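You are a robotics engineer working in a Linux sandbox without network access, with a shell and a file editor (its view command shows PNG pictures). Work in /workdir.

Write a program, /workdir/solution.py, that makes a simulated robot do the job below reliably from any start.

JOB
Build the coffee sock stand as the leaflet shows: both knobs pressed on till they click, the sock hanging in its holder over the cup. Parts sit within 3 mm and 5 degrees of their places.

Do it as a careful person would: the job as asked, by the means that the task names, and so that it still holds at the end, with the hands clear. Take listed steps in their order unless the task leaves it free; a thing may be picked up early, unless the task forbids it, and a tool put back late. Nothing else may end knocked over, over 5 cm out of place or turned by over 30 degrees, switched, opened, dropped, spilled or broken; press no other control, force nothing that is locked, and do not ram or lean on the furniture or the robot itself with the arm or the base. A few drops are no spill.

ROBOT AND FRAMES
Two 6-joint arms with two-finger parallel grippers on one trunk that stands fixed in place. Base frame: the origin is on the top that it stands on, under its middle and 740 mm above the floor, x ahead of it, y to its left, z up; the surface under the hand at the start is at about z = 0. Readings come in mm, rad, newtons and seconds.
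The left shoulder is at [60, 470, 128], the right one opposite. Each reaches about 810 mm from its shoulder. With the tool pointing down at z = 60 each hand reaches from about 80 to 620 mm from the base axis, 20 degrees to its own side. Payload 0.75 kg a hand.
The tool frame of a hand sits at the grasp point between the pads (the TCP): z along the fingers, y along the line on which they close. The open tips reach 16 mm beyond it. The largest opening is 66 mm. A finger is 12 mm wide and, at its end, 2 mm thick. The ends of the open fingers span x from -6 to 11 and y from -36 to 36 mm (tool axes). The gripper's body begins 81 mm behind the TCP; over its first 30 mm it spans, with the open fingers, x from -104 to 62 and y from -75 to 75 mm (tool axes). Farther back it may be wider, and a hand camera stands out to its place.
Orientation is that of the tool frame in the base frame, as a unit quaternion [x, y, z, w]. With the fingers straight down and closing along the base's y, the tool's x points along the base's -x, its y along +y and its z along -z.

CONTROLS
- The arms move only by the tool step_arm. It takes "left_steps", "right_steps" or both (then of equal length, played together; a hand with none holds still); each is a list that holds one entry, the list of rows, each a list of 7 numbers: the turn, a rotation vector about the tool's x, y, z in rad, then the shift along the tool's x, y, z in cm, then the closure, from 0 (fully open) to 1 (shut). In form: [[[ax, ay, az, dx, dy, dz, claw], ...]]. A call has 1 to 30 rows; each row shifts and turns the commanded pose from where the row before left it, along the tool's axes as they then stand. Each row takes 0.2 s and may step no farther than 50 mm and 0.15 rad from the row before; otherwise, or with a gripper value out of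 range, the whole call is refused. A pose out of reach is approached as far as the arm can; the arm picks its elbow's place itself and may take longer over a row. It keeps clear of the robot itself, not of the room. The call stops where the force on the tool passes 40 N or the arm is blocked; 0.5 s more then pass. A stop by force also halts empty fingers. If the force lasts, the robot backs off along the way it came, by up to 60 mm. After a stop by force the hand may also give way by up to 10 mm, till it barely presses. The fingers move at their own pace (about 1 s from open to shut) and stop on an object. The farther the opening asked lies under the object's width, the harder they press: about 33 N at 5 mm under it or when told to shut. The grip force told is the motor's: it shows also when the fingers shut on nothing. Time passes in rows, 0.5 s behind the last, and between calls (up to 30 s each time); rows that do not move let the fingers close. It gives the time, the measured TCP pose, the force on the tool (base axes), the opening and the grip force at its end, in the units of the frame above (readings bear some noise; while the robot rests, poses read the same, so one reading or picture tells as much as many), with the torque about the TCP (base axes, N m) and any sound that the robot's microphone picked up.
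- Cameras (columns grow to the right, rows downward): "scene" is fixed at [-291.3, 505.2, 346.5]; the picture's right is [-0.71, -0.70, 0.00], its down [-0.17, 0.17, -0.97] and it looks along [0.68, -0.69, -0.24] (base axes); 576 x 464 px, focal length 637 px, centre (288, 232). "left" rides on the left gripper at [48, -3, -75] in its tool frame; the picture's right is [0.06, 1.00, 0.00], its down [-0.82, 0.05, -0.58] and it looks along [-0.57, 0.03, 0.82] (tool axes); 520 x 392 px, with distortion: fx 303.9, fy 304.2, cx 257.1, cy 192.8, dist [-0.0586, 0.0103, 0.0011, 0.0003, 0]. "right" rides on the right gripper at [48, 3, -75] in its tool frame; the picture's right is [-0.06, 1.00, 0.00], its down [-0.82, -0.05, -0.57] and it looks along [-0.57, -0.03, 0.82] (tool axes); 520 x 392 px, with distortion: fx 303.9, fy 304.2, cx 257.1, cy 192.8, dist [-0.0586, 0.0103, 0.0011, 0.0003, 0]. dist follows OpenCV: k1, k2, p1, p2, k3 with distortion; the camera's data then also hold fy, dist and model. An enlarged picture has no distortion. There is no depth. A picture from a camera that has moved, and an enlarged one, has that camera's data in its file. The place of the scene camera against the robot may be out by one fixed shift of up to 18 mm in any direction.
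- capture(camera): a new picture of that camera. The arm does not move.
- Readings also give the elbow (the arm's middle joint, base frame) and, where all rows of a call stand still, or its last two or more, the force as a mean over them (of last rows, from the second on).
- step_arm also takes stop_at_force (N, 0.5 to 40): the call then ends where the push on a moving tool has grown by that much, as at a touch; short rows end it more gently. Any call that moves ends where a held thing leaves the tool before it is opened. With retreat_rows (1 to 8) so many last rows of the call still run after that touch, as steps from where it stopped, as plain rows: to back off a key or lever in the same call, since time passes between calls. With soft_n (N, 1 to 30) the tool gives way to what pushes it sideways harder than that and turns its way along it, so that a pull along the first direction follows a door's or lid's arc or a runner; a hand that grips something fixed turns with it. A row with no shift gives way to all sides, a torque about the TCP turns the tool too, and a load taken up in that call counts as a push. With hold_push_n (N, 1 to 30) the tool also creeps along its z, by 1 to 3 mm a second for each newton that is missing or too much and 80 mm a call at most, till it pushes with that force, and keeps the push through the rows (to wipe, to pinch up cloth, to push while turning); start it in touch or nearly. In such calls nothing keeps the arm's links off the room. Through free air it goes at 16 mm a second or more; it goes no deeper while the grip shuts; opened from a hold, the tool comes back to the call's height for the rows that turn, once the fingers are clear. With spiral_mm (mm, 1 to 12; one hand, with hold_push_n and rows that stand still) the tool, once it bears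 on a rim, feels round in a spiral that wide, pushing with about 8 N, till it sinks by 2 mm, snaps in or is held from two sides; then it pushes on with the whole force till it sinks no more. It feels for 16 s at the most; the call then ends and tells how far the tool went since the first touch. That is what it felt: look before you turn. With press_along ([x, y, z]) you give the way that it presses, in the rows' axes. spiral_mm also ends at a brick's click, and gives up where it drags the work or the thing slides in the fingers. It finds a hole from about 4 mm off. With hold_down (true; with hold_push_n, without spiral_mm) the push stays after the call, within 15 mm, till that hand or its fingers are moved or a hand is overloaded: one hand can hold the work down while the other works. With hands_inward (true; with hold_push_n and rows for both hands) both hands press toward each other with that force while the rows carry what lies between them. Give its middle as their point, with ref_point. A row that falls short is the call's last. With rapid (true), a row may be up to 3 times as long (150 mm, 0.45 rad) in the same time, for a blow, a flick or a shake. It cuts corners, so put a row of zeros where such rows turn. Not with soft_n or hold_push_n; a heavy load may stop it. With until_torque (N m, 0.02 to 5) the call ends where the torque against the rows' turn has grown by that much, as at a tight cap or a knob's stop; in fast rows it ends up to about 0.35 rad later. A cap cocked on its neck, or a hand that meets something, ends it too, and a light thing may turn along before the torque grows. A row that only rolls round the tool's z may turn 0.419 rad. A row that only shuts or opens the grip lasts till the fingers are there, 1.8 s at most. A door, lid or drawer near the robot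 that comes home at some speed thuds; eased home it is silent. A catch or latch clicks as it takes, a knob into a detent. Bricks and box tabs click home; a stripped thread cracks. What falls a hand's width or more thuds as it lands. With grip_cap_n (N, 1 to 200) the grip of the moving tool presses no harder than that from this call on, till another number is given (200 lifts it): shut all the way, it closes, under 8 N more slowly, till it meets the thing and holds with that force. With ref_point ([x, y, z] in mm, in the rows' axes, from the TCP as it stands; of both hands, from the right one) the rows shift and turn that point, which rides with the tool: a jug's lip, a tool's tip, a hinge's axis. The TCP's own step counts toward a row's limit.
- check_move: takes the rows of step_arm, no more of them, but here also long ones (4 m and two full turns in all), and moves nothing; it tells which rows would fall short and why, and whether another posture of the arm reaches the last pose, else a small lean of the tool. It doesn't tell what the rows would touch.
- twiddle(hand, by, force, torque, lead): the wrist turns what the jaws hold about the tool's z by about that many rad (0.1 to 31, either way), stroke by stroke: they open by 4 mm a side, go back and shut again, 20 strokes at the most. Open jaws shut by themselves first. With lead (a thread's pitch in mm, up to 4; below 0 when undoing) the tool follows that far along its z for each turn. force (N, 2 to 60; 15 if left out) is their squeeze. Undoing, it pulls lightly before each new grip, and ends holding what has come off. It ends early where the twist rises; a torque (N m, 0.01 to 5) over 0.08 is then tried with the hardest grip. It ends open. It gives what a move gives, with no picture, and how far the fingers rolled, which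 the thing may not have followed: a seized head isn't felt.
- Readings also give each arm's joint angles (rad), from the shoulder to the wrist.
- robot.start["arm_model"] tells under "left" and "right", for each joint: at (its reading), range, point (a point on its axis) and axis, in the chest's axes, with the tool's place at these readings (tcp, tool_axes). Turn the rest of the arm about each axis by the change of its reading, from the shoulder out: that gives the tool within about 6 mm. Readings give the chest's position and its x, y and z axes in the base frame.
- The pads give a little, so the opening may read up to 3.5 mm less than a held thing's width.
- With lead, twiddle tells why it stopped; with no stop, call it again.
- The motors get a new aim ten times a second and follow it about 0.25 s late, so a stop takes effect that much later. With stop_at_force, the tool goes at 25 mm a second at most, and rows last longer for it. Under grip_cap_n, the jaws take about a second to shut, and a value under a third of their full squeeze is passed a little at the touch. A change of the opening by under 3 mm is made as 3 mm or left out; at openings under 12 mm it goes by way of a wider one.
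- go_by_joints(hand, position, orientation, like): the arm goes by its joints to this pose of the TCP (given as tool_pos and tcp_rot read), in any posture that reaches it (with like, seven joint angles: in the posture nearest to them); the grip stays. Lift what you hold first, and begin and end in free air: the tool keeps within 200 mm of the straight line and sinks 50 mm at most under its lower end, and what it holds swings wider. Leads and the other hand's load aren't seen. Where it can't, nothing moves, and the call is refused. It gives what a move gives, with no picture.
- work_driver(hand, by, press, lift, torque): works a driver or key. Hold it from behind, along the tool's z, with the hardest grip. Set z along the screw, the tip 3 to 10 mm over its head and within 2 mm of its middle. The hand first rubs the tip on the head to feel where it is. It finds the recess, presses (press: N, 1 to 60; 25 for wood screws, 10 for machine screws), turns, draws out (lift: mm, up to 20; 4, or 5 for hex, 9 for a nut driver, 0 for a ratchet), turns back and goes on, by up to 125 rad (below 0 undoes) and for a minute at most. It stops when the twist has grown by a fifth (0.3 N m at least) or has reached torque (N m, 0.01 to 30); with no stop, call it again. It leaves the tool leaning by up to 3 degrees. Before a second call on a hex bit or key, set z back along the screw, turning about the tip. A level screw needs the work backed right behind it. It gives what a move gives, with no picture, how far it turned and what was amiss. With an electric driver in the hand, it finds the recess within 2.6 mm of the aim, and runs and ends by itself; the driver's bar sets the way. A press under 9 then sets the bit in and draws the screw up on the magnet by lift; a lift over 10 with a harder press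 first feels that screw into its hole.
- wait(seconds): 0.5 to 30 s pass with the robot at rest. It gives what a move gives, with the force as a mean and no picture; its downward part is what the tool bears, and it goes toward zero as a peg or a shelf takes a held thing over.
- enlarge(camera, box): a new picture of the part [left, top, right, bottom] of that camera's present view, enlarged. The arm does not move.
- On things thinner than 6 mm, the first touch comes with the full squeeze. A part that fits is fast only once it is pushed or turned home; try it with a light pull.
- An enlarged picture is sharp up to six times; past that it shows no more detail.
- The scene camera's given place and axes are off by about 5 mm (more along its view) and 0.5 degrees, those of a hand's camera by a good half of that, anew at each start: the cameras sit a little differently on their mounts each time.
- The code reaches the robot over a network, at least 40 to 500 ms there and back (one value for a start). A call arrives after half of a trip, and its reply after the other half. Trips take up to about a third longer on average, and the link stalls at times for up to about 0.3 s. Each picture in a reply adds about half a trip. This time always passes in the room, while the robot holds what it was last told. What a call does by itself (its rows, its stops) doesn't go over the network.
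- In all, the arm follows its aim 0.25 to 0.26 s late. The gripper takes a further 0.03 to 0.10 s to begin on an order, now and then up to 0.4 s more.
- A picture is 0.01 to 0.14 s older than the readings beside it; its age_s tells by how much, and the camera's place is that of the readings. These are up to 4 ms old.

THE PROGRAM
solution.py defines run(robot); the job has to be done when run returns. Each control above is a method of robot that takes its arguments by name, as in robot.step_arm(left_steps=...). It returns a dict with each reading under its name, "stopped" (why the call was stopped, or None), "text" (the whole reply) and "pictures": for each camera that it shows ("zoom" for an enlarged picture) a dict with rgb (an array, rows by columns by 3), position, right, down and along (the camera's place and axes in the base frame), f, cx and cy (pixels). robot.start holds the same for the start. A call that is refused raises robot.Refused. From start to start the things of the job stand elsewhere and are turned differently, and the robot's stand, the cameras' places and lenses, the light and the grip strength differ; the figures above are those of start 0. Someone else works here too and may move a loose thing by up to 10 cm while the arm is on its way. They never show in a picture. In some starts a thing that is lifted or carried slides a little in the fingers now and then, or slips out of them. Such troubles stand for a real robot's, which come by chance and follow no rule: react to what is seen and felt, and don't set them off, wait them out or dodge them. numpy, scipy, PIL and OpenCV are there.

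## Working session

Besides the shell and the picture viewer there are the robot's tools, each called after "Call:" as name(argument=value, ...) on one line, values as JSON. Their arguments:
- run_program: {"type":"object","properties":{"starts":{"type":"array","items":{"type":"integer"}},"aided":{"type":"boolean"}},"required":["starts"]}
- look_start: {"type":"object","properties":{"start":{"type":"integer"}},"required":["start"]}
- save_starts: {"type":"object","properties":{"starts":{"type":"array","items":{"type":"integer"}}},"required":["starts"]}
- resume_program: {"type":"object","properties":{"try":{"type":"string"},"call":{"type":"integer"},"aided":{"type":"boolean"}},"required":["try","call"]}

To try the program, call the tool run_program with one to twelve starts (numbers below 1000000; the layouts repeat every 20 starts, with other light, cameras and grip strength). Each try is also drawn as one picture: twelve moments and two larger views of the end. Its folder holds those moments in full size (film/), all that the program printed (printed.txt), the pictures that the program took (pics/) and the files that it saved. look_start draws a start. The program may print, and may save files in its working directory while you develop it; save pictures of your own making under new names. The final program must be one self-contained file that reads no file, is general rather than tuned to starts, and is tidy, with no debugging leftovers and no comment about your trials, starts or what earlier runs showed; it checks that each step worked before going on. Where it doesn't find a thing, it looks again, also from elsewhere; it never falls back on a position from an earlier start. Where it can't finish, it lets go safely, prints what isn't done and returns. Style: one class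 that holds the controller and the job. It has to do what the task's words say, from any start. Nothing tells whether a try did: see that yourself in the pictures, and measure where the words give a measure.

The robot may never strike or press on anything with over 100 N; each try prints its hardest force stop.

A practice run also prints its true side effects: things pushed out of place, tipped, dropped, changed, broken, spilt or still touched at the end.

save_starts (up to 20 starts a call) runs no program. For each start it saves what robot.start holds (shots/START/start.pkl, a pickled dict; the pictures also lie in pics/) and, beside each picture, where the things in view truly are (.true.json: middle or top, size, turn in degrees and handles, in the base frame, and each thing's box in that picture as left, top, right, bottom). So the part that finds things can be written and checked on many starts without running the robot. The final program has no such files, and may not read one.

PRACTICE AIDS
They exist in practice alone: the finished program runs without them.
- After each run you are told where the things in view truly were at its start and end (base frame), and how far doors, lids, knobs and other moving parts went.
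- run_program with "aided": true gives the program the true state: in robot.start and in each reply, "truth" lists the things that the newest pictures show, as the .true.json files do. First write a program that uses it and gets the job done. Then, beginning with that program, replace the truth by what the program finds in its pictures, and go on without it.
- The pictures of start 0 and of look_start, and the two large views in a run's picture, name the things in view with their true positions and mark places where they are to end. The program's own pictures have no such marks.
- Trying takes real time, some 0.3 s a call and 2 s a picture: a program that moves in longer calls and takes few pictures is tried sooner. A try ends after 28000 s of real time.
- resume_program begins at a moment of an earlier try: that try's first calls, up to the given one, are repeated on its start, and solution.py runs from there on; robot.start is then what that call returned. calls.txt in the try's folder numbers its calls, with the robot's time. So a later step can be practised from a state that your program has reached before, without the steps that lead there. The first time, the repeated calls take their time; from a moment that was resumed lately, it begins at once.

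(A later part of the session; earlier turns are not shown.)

```bash
cd /workdir/work; ls; wc -l src/*.py; cat src/10_geom.py src/20_shapes.py src/25_parts.py
```

```text
calib.py
dev.py
e1.py
ed.py
ev.py
fake.py
fits.pkl
g.png
g2.png
grid.py
harness.py
kin.pkl
lg.sh
list.py
m_left0.png
m_left1.png
m_right0.png
m_right1.png
m_scene0.png
m_scene1.png
meas.py
meas2.py
mg.py
mini.py
mk.sh
mont.py
rect0.png
rect1.png
rect2.png
rect3.png
refit.py
res.sh
shapes_par.py
sim.py
sm.sh
src
src_020
src_024
src_026
src_027
src_031
t1.py
t10.py
t11.py
t12.py
t13.py
t14.py
t15.py
t16.py
t17.py
t18.py
t19.py
t2.py
t20.py
t21.py
t22.py
t23.py
t24.py
t25.py
t26.py
t27.py
t28.py
t3.py
t4.py
t5.py
t6.py
t7.py
t8.py
t9.py
tr.py
v.sh
x_all.py
x_base.py
x_cal.py
x_chk.py
x_e1.py
x_e2.py
x_e3.py
x_exp.py
x_fric.py
x_grip.py
x_post.py
x_res.py
x_sur.py
x_sur0.py
x_tmp.py
x_tmp2.py
   92 src/10_geom.py
  174 src/20_shapes.py
  135 src/25_parts.py
  290 src/30_vision.py
  150 src/40_arm.py
  405 src/50_core.py
  137 src/60_find.py
  225 src/70_hands.py
  288 src/80_job.py
 1896 total
from itertools import combinations, islice
from types import SimpleNamespace as Bag

import cv2
import numpy as np
from scipy.linalg import block_diag
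from scipy.spatial.transform import Rotation

# ---------------------------------------------------------------------------
# Poses: 4 x 4 matrices, in mm
# ---------------------------------------------------------------------------

UP = np.array([0.0, 0.0, 1.0])


def unit(v):
    return v / np.maximum(np.linalg.norm(v, axis=-1, keepdims=True), 1e-12)


def turn(vector):
    return cv2.Rodrigues(np.asarray(vector, float))[0]


def turn_vector(matrix):
    return Rotation.from_matrix(matrix[:3, :3]).as_rotvec()


def pose(place=(0, 0, 0), axes=None, yaw=0.0):
    result = np.eye(4)
    result[:3, :3] = turn(UP * np.radians(yaw)) if axes is None else axes
    result[:3, 3] = place
    return result


def inverse(frame):
    return pose(-frame[:3, :3].T @ frame[:3, 3], frame[:3, :3].T)


def carry(frame, points):
    return np.asarray(points, float) @ frame[:3, :3].T + frame[:3, 3]


def shifted(frame, shift):
    return pose(frame[:3, 3] + shift, frame[:3, :3])


def turned(frame, vector, pivot):
    spin = turn(vector)
    return pose(pivot + spin @ (frame[:3, 3] - pivot), spin @ frame[:3, :3])


def wrap(degrees, period=360.0):
    return (degrees + period / 2) % period - period / 2


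def heading(vector):
    return np.degrees(np.arctan2(vector[1], vector[0]))


def yaw_of(frame):
    return heading(frame[:3, 0])


def tilt_of(frame):
    return np.degrees(np.arccos(np.clip(frame[2, 2], -1, 1)))


def turn_between(a, b):
    """The shortest turn that takes direction a to direction b."""
    axis = np.cross(a, b)
    return unit(axis) * np.arctan2(np.linalg.norm(axis), a @ b)


def upright(frame):
    return turned(frame, turn_between(frame[:3, 2], UP), frame[:3, 3])


def around(points, radius):
    return (np.reshape(points, (-1, 1, 3)) + radius * np.vstack([np.eye(3), -np.eye(3)])).reshape(-1, 3)


def direction(azimuth, dip=0.0):
    a, d = np.radians([azimuth, dip])
    return np.array([np.cos(a) * np.cos(d), np.sin(a) * np.cos(d), -np.sin(d)])


def tool_axes(azimuth, dip):
    """Fingers pointing along the azimuth and dipping so far, closing level."""
    y, z = direction(azimuth + 90), direction(azimuth, dip)
    return np.column_stack([np.cross(y, z), y, z])


# ---------------------------------------------------------------------------
# Shapes: unions of turned profiles and drilled blocks, with a paint on each face
# ---------------------------------------------------------------------------

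(NONE, ORANGE, BLUE, YELLOW, BROWN, SIDE, DARK, RED, CLOTH, ENAMEL, LINING, STEEL, BOARD,
 BLACK, TAN, GREY, SHADOW, SHEEN, GLARE) = range(19)


def lathe(rows, frame=None, edges=True):
    """Rows are (radius, height, paint of the face up to the next row), the solid to the left."""
    rows = np.array(rows, float)
    return Bag(kind="lathe", r=rows[:, 0], z=rows[:, 1], paint=rows[:-1, 2].astype(int),
               frame=np.eye(4) if frame is None else frame, edges=edges)


def block(low, high, paints, holes=(), edges=True, taper=None):
    """Paints are those of the faces across x, y and z; holes are (x, y, radius).
    With taper, the top face spans that ((x, y), (x, y)) instead."""
    ends = np.array([low, high], float)
    spans = (ends, ends if taper is None else np.array(taper, float))
    corners = np.array([[[(spans[k][i, 0], spans[k][j, 1], ends[k, 2]) for k in (0, 1)]
                         for j in (0, 1)] for i in (0, 1)])
    faces = np.array([np.take(corners, side, axis) for axis in range(3) for side in (0, 1)])
    middles = faces.mean((1, 2))
    normals = unit(np.cross(faces[:, 1, 1] - faces[:, 0, 0], faces[:, 1, 0] - faces[:, 0, 1]))
    normals *= np.sign(np.sum(normals * (middles - middles.mean(0)), 1))[:, None]
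    return Bag(kind="block", corners=corners, normals=normals, levels=np.sum(normals * middles, 1),
               paint=np.repeat(np.broadcast_to(paints, 3), 2), holes=holes, frame=np.eye(4), edges=edges)


def rod(start, end, radius, paint, edges=True):
    start, end = np.array(start, float), np.array(end, float)
    length = np.linalg.norm(end - start)
    frame = pose(start, turn(turn_between(UP, unit(end - start))))
    return lathe([(0, 0, paint), (radius, 0, paint), (radius, length, paint), (0, length, paint)],
                 frame, edges)


def cast_lathe(part, eye, rays):
    r0, r1, z0, z1 = part.r[:-1], part.r[1:], part.z[:-1], part.z[1:]
    flat = np.abs(z1 - z0) < 1e-6
    slope = (r1 - r0) / np.where(flat, 1, z1 - z0)
    dx, dy, dz = rays[:, 0:1], rays[:, 1:2], rays[:, 2:3] + 1e-12
    at_eye = r0 + slope * (eye[2] - z0)
    a = dx * dx + dy * dy - (slope * dz) ** 2 + 1e-12
    b = eye[0] * dx + eye[1] * dy - at_eye * slope * dz
    square = b * b - a * (eye[0] ** 2 + eye[1] ** 2 - at_eye ** 2)
    root = np.sqrt(np.maximum(square, 0))
    depth = (z0 - eye[2]) / dz
    out = np.hypot(eye[0] + depth * dx, eye[1] + depth * dy)
    depth = np.where(flat & (depth > 0) & ((out - r0) * (out - r1) <= 0), depth, np.inf)
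    for t in ((-b - root) / a, (-b + root) / a):
        z = eye[2] + t * dz
        hit = ~flat & (square > 0) & (t > 0) & ((z - z0) * (z - z1) <= 0)
        depth = np.where(hit, np.minimum(depth, t), depth)
    return depth.min(1), part.paint[depth.argmin(1)]


def cast_block(part, eye, rays):
    slope = rays @ part.normals.T + 1e-12
    t = (part.levels - part.normals @ eye) / slope
    near = np.where(slope < 0, t, -1e6)
    depth, face = near.max(1), near.argmax(1)
    hit = (depth < np.where(slope > 0, t, np.inf).min(1)) & (depth > 0)
    spot = eye + depth[:, None] * rays
    for x, y, radius in part.holes:
        hit &= np.hypot(spot[:, 0] - x, spot[:, 1] - y) > radius
    return np.where(hit, depth, np.inf), part.paint[face]


def cast(bodies, eye, rays):
    """Depth and paint of what each ray meets first among the (shape, pose) pairs."""
    depth, paint = np.full(len(rays), np.inf), np.full(len(rays), NONE)
    for shape, frame in bodies:
        for part in shape:
            back = inverse(frame @ part.frame)
            caster = cast_lathe if part.kind == "lathe" else cast_block
            d, p = caster(part, carry(back, eye), rays @ back[:3, :3].T)
            nearer = d < depth
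            depth, paint = np.where(nearer, d, depth), np.where(nearer, p, paint)
    return depth, paint


def lathe_edges(part, eye, gap):
    points, tangents = [], []
    faces = unit(np.column_stack([np.diff(part.z), -np.diff(part.r)]))
    away, bearing = np.hypot(eye[0], eye[1]), np.arctan2(eye[1], eye[0])
    for i, (r, z) in enumerate(zip(part.r, part.z)):
        if r < 0.5:
            continue
        angle = np.linspace(0, 2 * np.pi, int(np.clip(2 * np.pi * r / gap, 16, 160)), False)
        beside = [j for j in (i - 1, i) if 0 <= j < len(faces)]
        facing = np.array([faces[j, 0] * (away * np.cos(angle - bearing) - r)
                           + faces[j, 1] * (eye[2] - z) > 0 for j in beside])
        if len(beside) == 2:
            painted = part.paint[i - 1] != part.paint[i]
            angle = angle[facing.any(0) if painted else facing[0] != facing[1]]
        points.append(np.column_stack([r * np.cos(angle), r * np.sin(angle), z + 0 * angle]))
        tangents.append(np.column_stack([-np.sin(angle), np.cos(angle), 0 * angle]))
    for j, (out, up) in enumerate(faces):
        length = np.hypot(part.r[j + 1] - part.r[j], part.z[j + 1] - part.z[j])
        cosine = (out * part.r[j] - up * (eye[2] - part.z[j])) / (out * away + 1e-9)
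        if out < 0.05 or abs(cosine) >= 1 or length < 1:
            continue
        count = int(np.ceil(length / gap))
        share = (np.arange(count)[:, None] + 0.5) / count
        for angle in bearing + np.arccos(cosine) * np.array([-1, 1]):
            a, b = (np.array([part.r[k] * np.cos(angle), part.r[k] * np.sin(angle), part.z[k]])
                    for k in (j, j + 1))
            points.append(a + share * (b - a))
            tangents.append(np.tile(unit(b - a), (count, 1)))
    return np.vstack(points), np.vstack(tangents)


def block_edges(part, eye, gap):
    points, tangents = [np.zeros((0, 3))], [np.zeros((0, 3))]
    facing = (part.normals @ eye > part.levels).reshape(3, 2)
    for axis, u, v in ((0, 1, 2), (1, 2, 0), (2, 0, 1)):
        for i, j in ((0, 0), (0, 1), (1, 0), (1, 1)):
            if facing[u, i] or facing[v, j]:
                a, b = part.corners.transpose(u, v, axis, 3)[i, j]
                count = int(np.ceil(np.linalg.norm(b - a) / (1.5 * gap)))
                points.append(np.linspace(a, b, 2 * count + 1)[1::2])
                tangents.append(np.tile(unit(b - a), (count, 1)))
    return np.vstack(points), np.vstack(tangents)


def shape_edges(shape, frame, eye, gap):
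    """Points and tangents on the outlines and paint borders of a shape, as seen from the eye."""
    points, tangents = [], []
    for part in shape:
        if part.edges:
            place = frame @ part.frame
            finder = lathe_edges if part.kind == "lathe" else block_edges
            p, t = finder(part, carry(inverse(place), eye), gap)
            points.append(carry(place, p))
            tangents.append(t @ place[:3, :3].T)
    return np.vstack(points), np.vstack(tangents)


def skin(shape, gap=12.0):
    """Points spread over the surface of a shape."""
    points = []
    for part in shape:
        if part.kind == "block":
            shares = [np.linspace(0, 1, 2 + int(size // gap)) for size in np.ptp(part.corners, axis=(0, 1, 2))]
            grid = np.stack(np.meshgrid(*shares), -1).reshape(-1, 3)
            grid = grid[np.any(grid % 1 == 0, 1)]
            local = np.einsum("ni,nj,nk,ijkc->nc", *(np.column_stack([1 - g, g]) for g in grid.T), part.corners)
        else:
            along = np.cumsum([0, *np.hypot(np.diff(part.r), np.diff(part.z))])
            stops = np.linspace(0, along[-1], 2 + int(along[-1] // (gap / 2)))
            local = np.array([(r * np.cos(a), r * np.sin(a), z)
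                              for r, z in zip(np.interp(stops, along, part.r), np.interp(stops, along, part.z))
                              for a in np.linspace(0, 2 * np.pi, 1 + int(2 * np.pi * r // gap), False) + z])
        points.append(carry(part.frame, local))
    return np.vstack(points)


def distances(shape, frame, points):
    """How far each point at least is from a shape; a turned part counts as its enclosing tube."""
    nearest = np.full(len(points), np.inf)
    for part in shape:
        local = carry(inverse(frame @ part.frame), points)
        if part.kind == "block":
            away = (part.normals @ local.T - part.levels[:, None]).max(0)
        else:
            r, z = np.hypot(local[:, 0], local[:, 1]), local[:, 2]
            away = np.max([r - part.r.max(), (part.r.min() or -np.inf) - r,
                           z - part.z.max(), part.z.min() - z], 0)
        nearest = np.minimum(nearest, away)
    return nearest


# The kit. Each part's origin is in the middle of the face that it rests on when built in.
SPAN = 75.0             # from the middle of the base or the holder to a hole
BASE_TOP = 30.0
POST_SHOULDER = 175.0
PIN = 25.0
TENON = 18.0
HOLDER_THICK = 12.0
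KNOB_CROWN = 26.0
BOARD_TOP = 10.0
HANDLE_TURN = -65.0     # how the leaflet turns both handles from the line of the posts


def band(radius, low, high, paint):
    return [(radius, low - 0.01, paint), (radius + 0.2, low, paint), (radius + 0.2, high, paint),
            (radius, high + 0.01, ORANGE)]


POST = [lathe([(0, -TENON, ORANGE), (5.4, -TENON, ORANGE), (6.9, 1.7 - TENON, ORANGE), (6.9, 0, ORANGE)]),
        lathe([(0, 0, ORANGE), (13, 0, ORANGE), *band(13, 7, 14.1, BLUE), (13, 19.3, ORANGE), (9.7, 27.6, ORANGE),
               (12.5, 51, ORANGE), *band(12.5, 84.4, 91.6, YELLOW), (12.5, 124, ORANGE), (9.7, 147.4, ORANGE),
               (13, 155.8, ORANGE), *band(13, 161.3, 168.4, BLUE), (13, 175, ORANGE), (0, 175, ORANGE)]),
        lathe([(5.8, 175, ORANGE), (5.8, 197, ORANGE), (4, 200, ORANGE), (0, 200, ORANGE)])]
BASE = [block((-99.5, -59.4, 1.5), (99.5, 59.4, BASE_TOP), (BROWN, SIDE, BROWN), [(-SPAN, 0, 7.1), (SPAN, 0, 7.1)]),
        lathe([(38.15, 30, YELLOW), (38.15, 35.4, YELLOW), (37.5, 36.1, YELLOW), (31.6, 36.1, YELLOW),
               (30.4, 34.9, YELLOW), (30.4, 30, YELLOW)]),
        *(lathe([(7.1, 30, DARK), (7.1, 10, DARK), (0, 10, DARK)], pose((x, 0, 0))) for x in (-SPAN, SPAN))]
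HOLDER = [lathe([(34.1, 0.2, ORANGE), (48.6, 0.2, ORANGE), (48.6, 11.3, ORANGE), (48.1, 11.8, ORANGE),
                 (35.6, 11.8, ORANGE), (34.1, 10.3, ORANGE), (34.1, 0.2, ORANGE)]),
          block((44, -16.4, 0.2), (93.5, 16.4, 11.8), ORANGE, [(SPAN, 0, 7)]),
          block((-93.5, -16.4, 0.2), (-44, 16.4, 11.8), ORANGE, [(-SPAN, 0, 7)]),
          *(lathe([(7, 11.8, NONE), (7, 0.2, NONE)], pose((x, 0, 0))) for x in (-SPAN, SPAN))]
KNOB = [lathe([(0, 0, RED), (13, 0, RED), (13, 15, RED), (12, 22.1, RED), (8.2, 25.5, RED), (0, 27.3, RED)])]
EAR = [(28, 0, 49.9), (41, 0, 48.1), (51, 0, 45.3), (57.5, 0, 38.2), (59, 0, 30.6),
       (57.5, 0, 23), (51, 0, 16), (41, 0, 13.1), (28, 0, 11.4)]
CUP = [lathe([(0, 0, ENAMEL), (26, 0, ENAMEL), (29, 3, ENAMEL), (29, 57.2, ENAMEL), (28.2, 58, ENAMEL),
              (26.5, 58, ENAMEL), (26, 57.4, LINING), (26, 3, LINING), (0, 3, LINING)]),
       *(rod(a, b, 5.1, ENAMEL) for a, b in zip(EAR, EAR[1:]))]
SOCK = [lathe([(0, -97, CLOTH), (4.6, -97, CLOTH), (11.2, -89.5, CLOTH), (24.9, -53.6, CLOTH), (28.9, 0.7, LINING),
               (28.4, 0.7, LINING), (22.9, -53.6, LINING), (0, -90, LINING)]),
        lathe([(28.9, 0.7, CLOTH), (39.3, 0.7, CLOTH), (39.7, 1.1, CLOTH), (39.7, 2.8, CLOTH), (38.3, 4.2, CLOTH),
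               (31.2, 4.2, CLOTH), (28.9, 0.8, LINING), (28.9, 0.7, LINING)]),
        lathe([(0, 0, ORANGE), (5.9, 0, ORANGE), (6.9, 1, ORANGE), (7, 48.7, ORANGE), (6, 49.7, ORANGE), (0, 49.7, ORANGE)],
              pose((55.4, 0, 10.7), turn([0, np.pi / 2, 0])))]
SOCK_MOUTH = [lathe([(0, 1, NONE), (39.7, 1, CLOTH), (39.7, 3, CLOTH), (27, 3, SHADOW), (0, 3, SHADOW)])]

# What the parts come on, and the room.
SOCKET_PLACES = [(-55, 60, 30), (20, 60, 30)]
RAILS_PLACE, CAN_PLACE = (0, -55, 20), (-45, 60, 110)
SOCKETS = [lathe([(13.8, -20, TAN), (13.8, 0, TAN), (0, 0, TAN)], pose(place)) for place in SOCKET_PLACES]
RAILS = [block(np.add(RAILS_PLACE, (x - 7, -32, -10)), np.add(RAILS_PLACE, (x + 7, 32, 0)), TAN) for x in (-58, 58)]
CAN = [lathe([(37.5, -100, STEEL), (37.5, 0, STEEL), (35, 0, STEEL), (35, -100, STEEL)], pose(CAN_PLACE))]
POST_BOARD = [block((-100, -100, 0), (100, 100, BOARD_TOP), BOARD)]
SOCK_BOARD = [block((-110, -110, 0), (110, 110, BOARD_TOP), BOARD)]
TABLE = [block((-500, -900, -50), (1000, 900, 0), NONE)]
UNSEEN = [block((-500, -900, -50), (1000, 900, 50), NONE), block((160, -380, 0), (1000, 380, 235), NONE)]
MAST = [rod((0, 0, 0), (0, 0, 900), 50, NONE)]
ARM_FOOT = [rod((0, 0, 0), (0, 0, 108), 97, NONE), rod((0, 0, 0), (0, 0, 400), 60, NONE)]
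LEAFLET = [block((0, -500, 0), (250, 500, 280), NONE, taper=((120, -500), (250, 500)))]

# The gripper, in tool axes.
OPEN_WIDTH = 66.0
PALM = [block((-20, -75, -112), (20, 75, -81), GREY), block((-34, -75, -114), (34, 75, -100), GREY),
        block((-36, -18, -150), (20, 18, -114), GREY), block((20, -12, -95), (63, 12, -73), GREY),
        block((-107, -22, -150), (-36, 22, -103), GREY)]


def fingers(width):
    def span(side, inner, outer):
        return sorted([side * (width / 2 + inner), side * (width / 2 + outer)])

    tips, roots = [], []
    for side in (-1, 1):
        (a, b), (c, d) = span(side, 7, 29), span(side, -0.5, 1)
        tips.append(block((-26.9, a, -50), (22.1, b, 16), GREY, taper=((-1.3, c), (8.7, d))))
        roots.append(block((-28, a, -81), (28, b, -50), GREY, edges=False))
    return tips + roots


def grasp(point, axes, bite, cost=0.0):
    """A hold with the finger tips reaching bite mm past this point of a part."""
    return Bag(pose=pose(point, axes) @ pose((-2.5, 0, bite - 16)), cost=cost)


def rest(height, mark, yaws, tipped=0, play=0.8, lean=0.5, sketch=None, twins=(0,)):
    """A way to rest on a floor, give or take play mm and lean degrees; mark is a point that shows
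    the thing's own paint, sketch a part of it that is the same all round, and twins are the turns
    that only a close look tells apart."""
    return Bag(pose=pose(height * UP, turn([0, np.radians(tipped), 0])), mark=mark, yaws=yaws, play=play, lean=lean,
               sketch=sketch, twins=twins)


AROUND = range(0, 360, 15)
HALF_ROUND = range(0, 180, 12)

# paint: the one to search for; proof: the share of its edges that a picture has to bear out;
# width: the opening on the part; opening: the one to go for it; near: how far short of its hold
# the finger tips are still clear of it; lift: how far it has to rise to come free; entry: how far
# over its place it has to be lined up; spins: the turns after which it looks the same.
KINDS = {
    "post board": Bag(shape=POST_BOARD, paint=BOARD, proof=0.45, rests=[rest(0, (0, 0, 10), range(0, 90, 10))],
                      fittings=SOCKETS, places=SOCKET_PLACES),
    "sock board": Bag(shape=SOCK_BOARD, paint=BOARD, proof=0.45, rests=[rest(0, (0, 0, 10), range(0, 90, 10))],
                      fittings=RAILS + CAN, places=[RAILS_PLACE, CAN_PLACE]),
    "base": Bag(shape=BASE, paint=YELLOW, proof=0.45, rests=[rest(0, (34, 0, 36), HALF_ROUND)],
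                width=7.5, opening=28.0, near=14.0, lift=5.0, entry=0.0, spins=(0, 180),
                grasps=[grasp(34.3 * direction(a) + 33 * UP, tool_axes(a + side, 90), 2.5)
                        for a in AROUND for side in (-90, 90)]),
    "post": Bag(shape=POST, paint=YELLOW, proof=0.5,
                rests=[rest(20, (0, 0, 88), [0], lean=1),
                       rest(18, (0, 0, 88), range(0, 180, 6), tipped=90, play=10, lean=8, twins=(0, 180))],
                width=26.0, opening=50.0, near=22.0, lift=43.0, entry=TENON, spins=AROUND,
                grasps=[grasp(165 * UP, tool_axes(a, dip), 9, abs(dip - 55) / 30)
                        for a in AROUND for dip in (70, 55, 40, 25)]),
    "cup": Bag(shape=CUP, paint=ENAMEL, proof=0.5, handle=CUP[1:], rests=[rest(0, (0, 0, 45), [0], sketch=CUP[:1])],
               width=4.8, opening=16.0, near=26.0, lift=35.0, entry=6.0, spins=(0,),
               grasps=[grasp(27.5 * direction(a) + 56 * UP, tool_axes(a + side, dip), 11, 1.0 * (dip < 50))
                       for a in range(30, 331, 10) for side in (-90, 90) for dip in (48, 55, 70, 90)]),
    "holder": Bag(shape=HOLDER, paint=ORANGE, proof=0.54, rests=[rest(7, (55, 0, 12), HALF_ROUND, play=4)],
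                  width=14.5, opening=34.0, near=22.0, lift=30.0, entry=PIN, spins=(0, 180),
                  grasps=[grasp(41.4 * direction(a + half) + 6 * UP, tool_axes(a + side, dip), bite, (7 - bite) / 2)
                          for a in (38, 55, 72, 90, 108, 125, 142) for half in (0, 180) for side in (-90, 90)
                          for dip in (105, 90, 75, 60, 45) for bite in (7, 2)]),
    "knob": Bag(shape=KNOB, paint=RED, proof=0.58,
                rests=[rest(0, (0, 0, 18), [0]), rest(13, (0, 0, 13), [0, 90], tipped=90, twins=range(0, 360, 30))],
                width=26.0, opening=44.0, near=25.0, lift=30.0, entry=PIN - HOLDER_THICK, spins=AROUND,
                grasps=[grasp(11 * UP, tool_axes(a, dip), 4, abs(dip - 60) / 40)
                        for a in AROUND for dip in (90, 75, 60, 45, 30)]),
    "sock": Bag(shape=SOCK, paint=CLOTH, proof=0.47, handle=SOCK[2:],
                rests=[rest(100, (0, 0, 3), [0], play=2, lean=2, sketch=SOCK_MOUTH)],
                width=12.5, opening=36.0, near=22.0, lift=125.0, entry=2.0, spins=(0,),
                grasps=[grasp((69, 0, 11.2), turn([np.radians(roll), 0, 0]) @ tool_axes(a, dip), 9, abs(roll) / 60)
                        for a in (0, 180) for dip in (50, 65, 80, 95, 110) for roll in range(-45, 46, 15)]),
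}
```

```bash
cd /workdir/work; cat src/30_vision.py src/40_arm.py
```

```text
# ---------------------------------------------------------------------------
# Pictures
# ---------------------------------------------------------------------------

# Each paint's redness, blueness, range of brightness, and the spreads of the first two.
TINTS = np.zeros((19, 6))
TINTS[:] = (0.0, 0.0, 0.0, 6.0, 1.0, 1.0)
TINTS[ORANGE] = (0.68, -0.88, 3.7, 4.9, 0.10, 0.26)
TINTS[BLUE] = (-0.30, 0.40, 3.6, 5.0, 0.17, 0.16)
TINTS[YELLOW] = (0.31, -1.22, 3.9, 5.3, 0.10, 0.22)
TINTS[BROWN] = (0.68, -0.74, 3.5, 4.6, 0.10, 0.20)
TINTS[SIDE] = (0.82, -0.62, 3.5, 4.7, 0.16, 0.20)
TINTS[DARK] = (0.45, -0.30, 2.4, 3.3, 0.35, 0.28)
TINTS[RED] = (0.94, -0.52, 3.7, 4.9, 0.13, 0.17)
TINTS[CLOTH] = (0.15, -0.21, 4.5, 5.5, 0.07, 0.08)
TINTS[ENAMEL] = (-0.15, 0.36, 3.7, 5.0, 0.13, 0.15)
TINTS[LINING] = (0.16, -0.15, 2.4, 5.3, 0.10, 0.10)
TINTS[STEEL] = (0.11, -0.12, 3.3, 4.9, 0.10, 0.10)
TINTS[BOARD] = (0.05, -0.17, 4.1, 5.2, 0.07, 0.07)
TINTS[BLACK] = (0.14, -0.11, 2.8, 4.15, 0.08, 0.07)
TINTS[GREY] = (0.12, -0.10, 2.6, 4.7, 0.08, 0.07)
TINTS[SHADOW] = (0.16, -0.15, 2.4, 3.9, 0.15, 0.15)
TINTS[TAN] = (0.45, -0.58, 3.8, 4.8, 0.10, 0.14)
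TINTS[SHEEN] = (0.40, -0.27, 4.4, 4.9, 0.09, 0.07)
TINTS[GLARE] = (0.16, -0.12, 5.0, 5.6, 0.09, 0.07)


def camera_pose(picture):
    left, _, right = np.linalg.svd(np.column_stack([picture[k] for k in ("right", "down", "along")]))
    return pose(picture["position"], left @ right)


def camera_view(picture, frame):
    """The geometry of a picture taken from this pose."""
    return Bag(frame=frame, eye=frame[:3, 3], size=np.array(np.shape(picture["rgb"])[1::-1]),
               focal=np.array([picture["f"], picture.get("fy", picture["f"])], float),
               centre=np.array([picture["cx"], picture["cy"]], float) - 0.5,
               lens=np.array(picture.get("dist", np.zeros(5)), float))


def make_view(picture, frame):
    rgb = cv2.GaussianBlur(np.asarray(picture["rgb"], np.float32), (0, 0), 0.6)
    return Bag(**vars(camera_view(picture, frame)), rgb=rgb, maps={})


def project(view, points):
    """Pixel of each point; what is behind the camera or far to its side lands outside."""
    local = (np.asarray(points, float) - view.eye) @ view.frame[:3, :3]
    depth = np.maximum(local[..., 2], 1e-3)
    x, y = np.clip(local[..., 0] / depth, -2, 2), np.clip(local[..., 1] / depth, -2, 2)
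    k1, k2, p1, p2, k3 = view.lens
    rr = x * x + y * y
    swell = 1 + rr * (k1 + rr * (k2 + rr * k3))
    bent = np.stack([x * swell + 2 * p1 * x * y + p2 * (rr + 2 * x * x),
                     y * swell + 2 * p2 * x * y + p1 * (rr + 2 * y * y)], -1)
    return bent * view.focal + view.centre


def rays_at(view, pixels):
    flat = (np.reshape(pixels, (-1, 1, 2)) - view.centre) / view.focal
    flat = cv2.undistortPoints(flat, np.eye(3), view.lens)[:, 0]
    return unit(np.column_stack([flat, np.ones(len(flat))]) @ view.frame[:3, :3].T)


def inside(view, pixels, margin=0):
    return np.all((pixels >= margin) & (pixels <= view.size - 1 - margin), -1)


def sample(image, pixels):
    pixels = np.asarray(pixels, np.float32)
    return cv2.remap(image, pixels[..., 0], pixels[..., 1], cv2.INTER_LINEAR,
                     borderMode=cv2.BORDER_REPLICATE)


def tint(rgb):
    """Redness against green, blueness against green, and brightness, all logarithmic."""
    log = np.log(rgb + 12.0)
    return np.stack([log[..., 0] - log[..., 1], log[..., 2] - log[..., 1], log.mean(-1)], -1)


def unlikeness(tints, paint):
    """How many spreads each tint lies from a paint; brightness counts only outside its range."""
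    red, blue, dim, bright, red_spread, blue_spread = np.moveaxis(TINTS[paint], -1, 0)
    light = (tints[..., 2] - np.clip(tints[..., 2], dim, bright)) / 0.15
    return np.sqrt(((tints[..., 0] - red) / red_spread) ** 2
                   + ((tints[..., 1] - blue) / blue_spread) ** 2 + light ** 2)


def glossy_unlikeness(tints, paint):
    """The same, but varnished wood may also mirror the lamp."""
    lit = np.minimum(unlikeness(tints, SHEEN), unlikeness(tints, GLARE)) + 1
    return np.minimum(unlikeness(tints, paint), np.where(np.isin(paint, (ORANGE, BROWN)), lit, np.inf))


def likeness(tints, paint):
    return 1 / (1 + (unlikeness(tints, paint) / 2) ** 4)


def paint_map(view, paint):
    if paint not in view.maps:
        view.maps[paint] = cv2.GaussianBlur(likeness(tint(view.rgb), paint).astype(np.float32), (0, 0), 1)
    return view.maps[paint]


def visible_edges(view, shape, frame, others, spacing, margin=4):
    """The edge points of a shape that this view shows, with the paints on their two sides."""
    distance = np.linalg.norm(frame[:3, 3] - view.eye)
    points, tangents = shape_edges(shape, frame, view.eye, max(spacing * distance / view.focal[0], 1.0))
    pixels = project(view, points)
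    keep = inside(view, pixels, margin)
    points, tangents, pixels = points[keep], tangents[keep], pixels[keep]
    reach = np.linalg.norm(points - view.eye, axis=1)
    across = unit(np.cross(tangents, points - view.eye))
    step = across * np.clip(1.2 * reach / view.focal[0], 0.45, 0.9)[:, None]
    sides = np.vstack([points - step, points + step])
    rays = unit(sides - view.eye)
    depth, paint = cast([(shape, frame)], view.eye, rays)
    depth, paint = depth.reshape(2, -1) - reach, paint.reshape(2, -1)
    along = unit(project(view, points + 0.1 * tangents) - pixels)
    normal = along[:, ::-1] * [1, -1]
    normal *= np.sign(np.sum(normal * (project(view, points + step) - pixels), 1))[:, None]
    keep = (depth.max(0) > -3) & (np.abs(depth.min(0) + 5) < 10) & (paint[0] != paint[1])
    keep[keep] = cast(others, view.eye, unit(points[keep] - view.eye))[0] > reach[keep] - 2.5
    return Bag(points=points[keep], pixels=pixels[keep], normal=normal[keep], paint=paint[:, keep])


def match_edges(view, edges, reach):
    """For each edge point: how far along its normal the picture shows that edge, how well,
    and whether the black robot hides the place."""
    offsets = np.arange(-reach - 3, reach + 4, dtype=float)
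    line = edges.pixels[:, None] + offsets[None, :, None] * edges.normal[:, None]
    sideways = edges.normal[:, None, ::-1] * [1, -1]
    colour = sum(sample(view.rgb, line + s * sideways) for s in (-1.2, 0, 1.2)) / 3
    tints = tint(colour)
    sides = (tints[:, :-6] + tints[:, 1:-5]) / 2, (tints[:, 5:-1] + tints[:, 6:]) / 2
    fitting, leaning, black = 1.0, 0.0, [likeness(side, BLACK) for side in sides]
    for paint, own, other, dark in zip(edges.paint, sides, sides[::-1], black):
        known = (paint != NONE)[:, None]
        off = glossy_unlikeness(own, paint[:, None])
        fitting = fitting * np.where(known, 1 / (1 + (off / 3) ** 4), 1 - 0.5 * dark)
        leaning = leaning + known * (glossy_unlikeness(other, paint[:, None]) - off)
    fitting = 0.1 + 0.9 * fitting * np.clip(0.3 + 0.7 * leaning, 0, 1)
    change = (tints[:, 2:] - tints[:, :-2]) * [1, 1, 0.5]
    slope = np.linalg.norm(change, axis=-1)
    mid, low, high = slope[:, 2:-2], slope[:, 1:-3], slope[:, 3:-1]
    score = fitting * mid / (mid + 0.15) * (mid >= low) * (mid >= high) * inside(view, line[:, 3:-3], 2)
    best = (score * np.exp(-0.5 * (offsets[3:-3] / reach) ** 2)).argmax(1)
    rows = np.arange(len(best))
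    near = colour[rows[:, None], best[:, None] + np.arange(7)]
    level = near[:, 1:-1].mean(1) + 12
    way = (near[:, 5] - near[:, 1]) / level
    way = (way - 0.7 * way.mean(1, keepdims=True)) / level
    steep = np.einsum("nsc,nc->ns", near[:, 2:] - near[:, :-2], way)
    peak = 1 + steep[:, 1:4].argmax(1)
    low, mid, high = (steep[rows, peak + k] for k in (-1, 0, 1))
    fine = peak - 2 + np.clip(0.5 * (high - low) / np.maximum(2 * mid - low - high, 1e-9), -0.5, 0.5)
    hidden = np.minimum(black[0][:, reach], black[1][:, reach]) > 0.5
    return offsets[3 + best] + fine, score[rows, best], hidden


def slide_shape(view, shape, frame, others, reach):
    """Slides a shape's outline over the picture, up to reach mm, to where its paints fit best."""
    per_mm = view.focal[0] / np.linalg.norm(frame[:3, 3] - view.eye)
    edges = visible_edges(view, shape, frame, others, 6.0, -reach * per_mm / 2)
    if len(edges.points) < 8:
        return 0.0, frame
    stride = max(1.5, reach * per_mm / 20)
    steps = stride * np.arange(-int(reach * per_mm / stride), int(reach * per_mm / stride) + 1)
    shifts = np.stack(np.meshgrid(steps, steps), -1).reshape(-1, 2)
    total = np.zeros(len(shifts))
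    gap = max(2.0, stride) * edges.normal
    for paint in np.setdiff1d(edges.paint, [NONE]):
        for side, sign in ((0, -1), (1, 1)):
            mine = edges.paint[side] == paint
            if mine.any():
                own, other = (sample(paint_map(view, paint), (edges.pixels + s * gap)[mine, None] + shifts)
                              for s in (sign, -sign))
                total += np.maximum(own - other, -0.2).sum(0)
    best = total.argmax()
    middle = edges.pixels.mean(0)
    rays = rays_at(view, [middle, middle + shifts[best]])
    return total[best] / (np.sum(edges.paint != NONE) + 10), turned(frame, turn_between(*rays), view.eye)


def exposure(view, shape, frame, others):
    """The share of a shape's edges that lies in this view and is not hidden."""
    shown, whole = (len(visible_edges(view, shape, frame, bodies, 4.0, margin).points)
                    for bodies, margin in ((others, 4), ((), -1000)))
    return shown / max(whole, 1)


def on_level(view, rays, height):
    return view.eye + rays * (height - view.eye[2]) / np.minimum(rays[..., 2:], -1e-3)


def search_shape(view, thing, rest, others, middle, radius):
    """Tries a thing, resting so, wherever the picture shows its paint about the middle.
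    Gives the score and pose of each try."""
    height, tries = carry(rest.pose, rest.mark)[2] + BOARD_TOP / 2, []
    patches = np.argwhere(paint_map(view, thing.paint) > 0.35)[:, ::-1]
    spots = on_level(view, rays_at(view, patches), height) if len(patches) else np.zeros((0, 3))
    spots = spots[np.linalg.norm((spots - middle)[:, :2], axis=1) < radius]
    for tile in 45 * np.unique(np.round(spots[:, :2] / 45), axis=0):
        for yaw in rest.yaws:
            frame = pose(yaw=yaw) @ rest.pose
            frame = shifted(frame, (*tile, height) - carry(frame, rest.mark))
            score, slid = slide_shape(view, rest.sketch or thing.shape, frame, others, 30)
            spot = on_level(view, carry(slid, rest.mark) - view.eye, height)
            tries.append(Bag(score=score, pose=shifted(frame, spot - (*tile, height)), rest=rest))
    return tries


def turn_to_handle(view, thing, frame, others):
    """Fits a thing's round body, and turns it to where the picture shows its handle."""
    body = [part for part in thing.shape if not any(part is each for each in thing.handle)]
    fitted = fit_shape([view], body, frame, others, 8, 3, 1).pose

    def score(yaw):
        edges = visible_edges(view, thing.handle, fitted @ pose(yaw=yaw), [*others, (body, fitted)], 3.0)
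        return match_edges(view, edges, 4)[1].sum() / (len(edges.points) + 10) if len(edges.points) else 0.0

    return frame @ pose(yaw=max(range(0, 360, 3), key=score))


def likeliest_twin(view, shape, frame, rest, others):
    """The fit that is borne out best among those of a shape's like-looking turns."""
    mark = carry(frame, rest.mark)
    fits = [fit_shape([view], shape, turned(frame, np.radians(yaw) * UP, mark), others, 6, rest.lean + 2, 10)
            for yaw in rest.twins]
    return max(fits, key=lambda fit: fit.support)


def edge_slopes(view, points, normal, pivot):
    """How far each edge point moves along its normal for a turn about the pivot and a shift."""
    pixels = project(view, points)
    by_shift = np.column_stack([np.sum((project(view, points + 0.01 * axis) - pixels) * normal, 1)
                                for axis in np.eye(3)]) / 0.01
    return np.hstack([np.cross(points - pivot, by_shift), by_shift])


def fit_shape(views, shape, guess, others=(), slack=10.0, lean=6.0, spin=10.0):
    """Moves a shape from the guess till its edges lie on those in the views.

    slack (mm), lean and spin (degrees) say how far off the guess may be. A seventh unknown
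    lets the outline be a little fatter or thinner than the model's."""
    frame, fat, search = guess, 0.0, slack
    prior = np.array([*np.radians([lean, lean, spin]), slack, slack, slack, 0.2]) ** -2.0
    for _ in range(12):
        found, finest = [], True
        for view in views:
            edges = visible_edges(view, shape, frame, others, 4.0)
            if len(edges.points):
                per_mm = view.focal[0] / np.linalg.norm(edges.points - view.eye, axis=1)
                edges.view, edges.grain = view, np.maximum(1.0, 0.45 * per_mm)
                edges.outward = per_mm * np.diff((edges.paint == NONE).astype(float), axis=0)[0]
                edges.slopes = np.column_stack([edge_slopes(view, edges.points, edges.normal, frame[:3, 3]),
                                                edges.outward]) / edges.grain[:, None]
                least = 3 * np.median(edges.grain)
                edges.reach = int(np.clip(search * np.median(per_mm), least, 60))
                finest &= edges.reach <= least
                offset, edges.score, edges.hidden = match_edges(view, edges, edges.reach)
                edges.seen = edges.pixels + offset[:, None] * edges.normal
                found.append(edges)
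        if not found:
            return Bag(pose=guess, support=0.0, count=0, telling=0, found=found)
        start = frame
        for width in (1.0, 0.6, 0.35, 0.25, 0.25):
            for e in found:
                pixels = project(e.view, carry(frame @ inverse(start), e.points))
                e.miss = (np.sum((e.seen - pixels) * e.normal, 1) - fat * e.outward) / e.grain
                e.weight = e.score / (1 + (e.miss / np.maximum(width * e.reach / e.grain, 1.0)) ** 2) ** 2
            slopes, miss, weight = (np.concatenate([vars(e)[key] for e in found]) for key in ("slopes", "miss", "weight"))
            drift = np.array([*turn_vector(frame @ inverse(guess)), *(frame[:3, 3] - guess[:3, 3]), fat])
            normal_matrix = slopes.T @ (slopes * weight[:, None]) + np.diag(prior)
            move = np.linalg.solve(normal_matrix, slopes.T @ (weight * miss) - drift * prior)
            frame, fat = shifted(turned(frame, move[:3], frame[:3, 3]), move[3:6]), fat + move[6]
        moved = max(np.abs(carry(frame @ inverse(start), e.points) - e.points).max() for e in found)
        if finest and moved < 0.1:
            break
        search = min(search, max(0.55 * search, moved))
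    good = (np.abs(miss) < 1.2) & (np.concatenate([e.score for e in found]) > 0.15)
    shown = good | ~np.concatenate([e.hidden for e in found])
    telling = np.abs(slopes[:, :3] @ frame[:3, 2]) > 12 * np.linalg.norm(slopes[:, 3:6], axis=1)
    support = good.sum() / max(1, shown.sum())
    if spin > 10:
        support = min(support, 1.25 * (np.sum(good & telling) + 4) / (np.sum(shown & telling) + 5))
    return Bag(pose=frame, support=support, count=int(good.sum()), telling=np.sum(good & telling),
               cover=np.linalg.inv(normal_matrix)[:6, :6], found=found, good=good, fat=fat)


# ---------------------------------------------------------------------------
# The arms. Angles: waist, shoulder, elbow, forearm roll, wrist pitch, hand roll
# ---------------------------------------------------------------------------

HANDS = ("left", "right")
JOINTS = [0, 1, 3, 4, 5, 6]     # the entries of the robot's joint lists that are in use
STAND_OFF = 60.0                # from where a hand goes straight for a thing, mm


def make_arm(start, hand):
    model = start["arm_model"][hand]
    chest = pose(start["chest position"], np.transpose(start["chest axes"]))
    points = carry(chest, np.array(model["point"])[JOINTS])
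    tool = chest @ pose(model["tcp"], np.transpose(model["tool_axes"]))
    arm = Bag(shoulder=points[1], upper=np.linalg.norm(points[2] - points[1]),
              fore=np.linalg.norm(points[4] - points[2]), hand=np.linalg.norm(tool[:3, 3] - points[4]))
    angles = arm_angles(arm, tool)
    sense = np.sign(np.sum(chain(arm, angles).axes * np.array(model["axis"])[JOINTS], 1))
    ends = angles + sense * (np.array(model["range"]).T - model["at"])[:, JOINTS]
    arm.low, arm.high = ends.min(0) + 0.1, ends.max(0) - 0.1
    arm.low[[2, 4]] = 0.2, 0.3      # neither the elbow nor the wrist is to straighten
    arm.name, arm.sense, arm.zero = hand, sense, angles - sense * np.array(model["at"])[JOINTS]
    return arm


def chain(arm, angles):
    """The tool's pose, and a point and the axis of each joint."""
    frame, place, points, axes = np.eye(3), arm.shoulder, [], []
    for angle, axis, length in zip(angles, (2, 1, 1, 0, 1, 0), (0, arm.upper, arm.fore, 0, arm.hand, 0)):
        points.append(place)
        axes.append(frame[:, axis])
        frame = frame @ turn(np.eye(3)[axis] * angle)
        place = place + length * frame[:, 0]
    return Bag(tool=pose(place, frame[:, ::-1] * [-1, 1, 1]), points=np.array(points), axes=np.array(axes))


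def arm_angles(arm, tool):
    """The angles that give this tool pose, elbow up; beyond reach the elbow is straight."""
    wrist = tool[:3, 3] - arm.hand * tool[:3, 2] - arm.shoulder
    waist = np.arctan2(wrist[1], wrist[0])
    bend = np.arccos(np.clip((wrist @ wrist - arm.upper ** 2 - arm.fore ** 2) / (2 * arm.upper * arm.fore), -1, 1))
    lift = (np.arctan2(wrist[2], np.hypot(wrist[0], wrist[1]))
            + np.arctan2(arm.fore * np.sin(bend), arm.upper + arm.fore * np.cos(bend)))
    rest = (turn(UP * waist) @ turn([0, bend - lift, 0])).T @ (tool[:3, 2::-1] * [1, 1, -1])
    return np.array([waist, -lift, bend, np.arctan2(rest[1, 0], -rest[2, 0]),
                     np.arccos(np.clip(rest[0, 0], -1, 1)), np.arctan2(rest[0, 1], rest[0, 2])])


def joint_room(arm, angles):
    """How far the joint that is nearest to its limit is from it; below 0 when out of reach."""
    return min(np.min(angles - arm.low), np.min(arm.high - angles))


def strain(arm, tool):
    """How awkward a tool pose is: joints near their limits, a stretched elbow, a twisted forearm."""
    angles = arm_angles(arm, tool)
    room = np.minimum(angles - arm.low, arm.high - angles)
    if room.min() < 0.03:
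        return np.inf
    return (3 * np.sum(np.maximum(1 - room / 0.3, 0) ** 2) + 4 * max(0.0, 1.2 - angles[2]) ** 2
            + 0.7 * angles[3] ** 2 + 0.05 * angles[5] ** 2)


def stops_at(tool, lift):
    """Where the tool halts when it takes or leaves a thing in this pose."""
    return [tool, shifted(tool, lift * UP), tool @ pose((0, 0, -STAND_OFF))]


def effort(arm, tool, lift):
    return sum(share * strain(arm, stop) for share, stop in zip((1, 0.2, 0.2), stops_at(tool, lift)))


def rows_through(poses, closure):
    """The rows of step_arm that lead from the first pose through the others."""
    steps = [inverse(a) @ b for a, b in zip(poses, poses[1:])]
    return [[*map(float, turn_vector(s)), *map(float, s[:3, 3] / 10), float(closure)] for s in steps]


def twists(axes, points, pivot):
    """Turn and shift at the pivot for a unit turn about each axis through its point."""
    return np.vstack([axes.T, np.cross(axes, pivot - points).T])


def frame_twists(frame, pivot):
    axes = frame[:3, :3]
    return np.hstack([twists(axes.T, frame[:3, 3], pivot), np.vstack([np.zeros((3, 3)), axes])])


def nudged(frame, change):
    return frame @ pose(change[3:], turn(change[:3]))


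LINK_RADII = np.repeat([50.0, 42.0, 38.0], [6, 12, 3])


def link_middles(joints):
    shoulder, elbow, wrist = joints.points[[1, 2, 4]]
    return np.vstack([np.linspace(shoulder, elbow, 6), np.linspace(elbow, wrist, 12),
                      np.linspace(wrist, wrist + 50 * joints.tool[:3, 2], 3)])


def links(joints):
    shoulder, elbow, wrist = joints.points[[1, 2, 4]]
    return [rod(shoulder, elbow, 45, GREY), rod(elbow, wrist + 25 * unit(wrist - elbow), 35, GREY),
            rod(wrist - 25 * joints.tool[:3, 2], wrist + 55 * joints.tool[:3, 2], 32, GREY)]


def shares(length, eased):
    """The shares of a way after each of its rows."""
    even = np.linspace(0, 1, 1 + max(1, int(np.ceil(length))))[1:]
    return (1 - np.cos(np.pi * even)) / 2 if eased else even


def line(start, goal, pace):
    shift, spin = goal[:3, 3] - start[:3, 3], turn_vector(goal @ inverse(start))
    length = max(np.linalg.norm(shift), 300 * np.linalg.norm(spin)) / pace
    return [pose(start[:3, 3] + s * shift, turn(s * spin) @ start[:3, :3]) for s in shares(length, True)]


def sweep(arm, stops, pace, eased=False):
    """Joint angles along straight lines between the stops, about pace mm apart at the tool."""
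    path = []
    for a, b in zip(stops, stops[1:]):
        tools = [chain(arm, angles).tool for angles in np.linspace(a, b, 6)]
        steps = [inverse(p) @ q for p, q in zip(tools, tools[1:])]
        longest = max(max(np.linalg.norm(s[:3, 3]), 310 * np.linalg.norm(turn_vector(s))) for s in steps)
        path += [a + s * (b - a) for s in shares(5 * longest / pace, eased)]
    return path


def ways(arm, start, end):
    """Ways between two postures, the short ones first: straight, raised, drawn in, and at random."""
    yield [start, end]
    detours = []
    for rise in (30, 60, 100, 160):
        for back in (0, 50, 120):
            stops = []
            for angles in (start, (start + end) / 2, end):
                tool = chain(arm, angles).tool
                shift = rise * UP - back * direction(np.degrees(angles[0]))
                stops.append(arm_angles(arm, shifted(tool, shift)))
            detours += [[stops[1]], [stops[0]], [stops[2]], [stops[0], stops[2]]]
    random = np.random.default_rng(0)
    detours += [[start + random.random() * (end - start) + random.normal(0, [0.25, 0.3, 0.3, 0.2, 0.3, 0.4])]
                for _ in range(60)]
    for stops in detours:
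        if min(joint_room(arm, angles) for angles in stops) > 0:
            yield [start, *stops, end]
```

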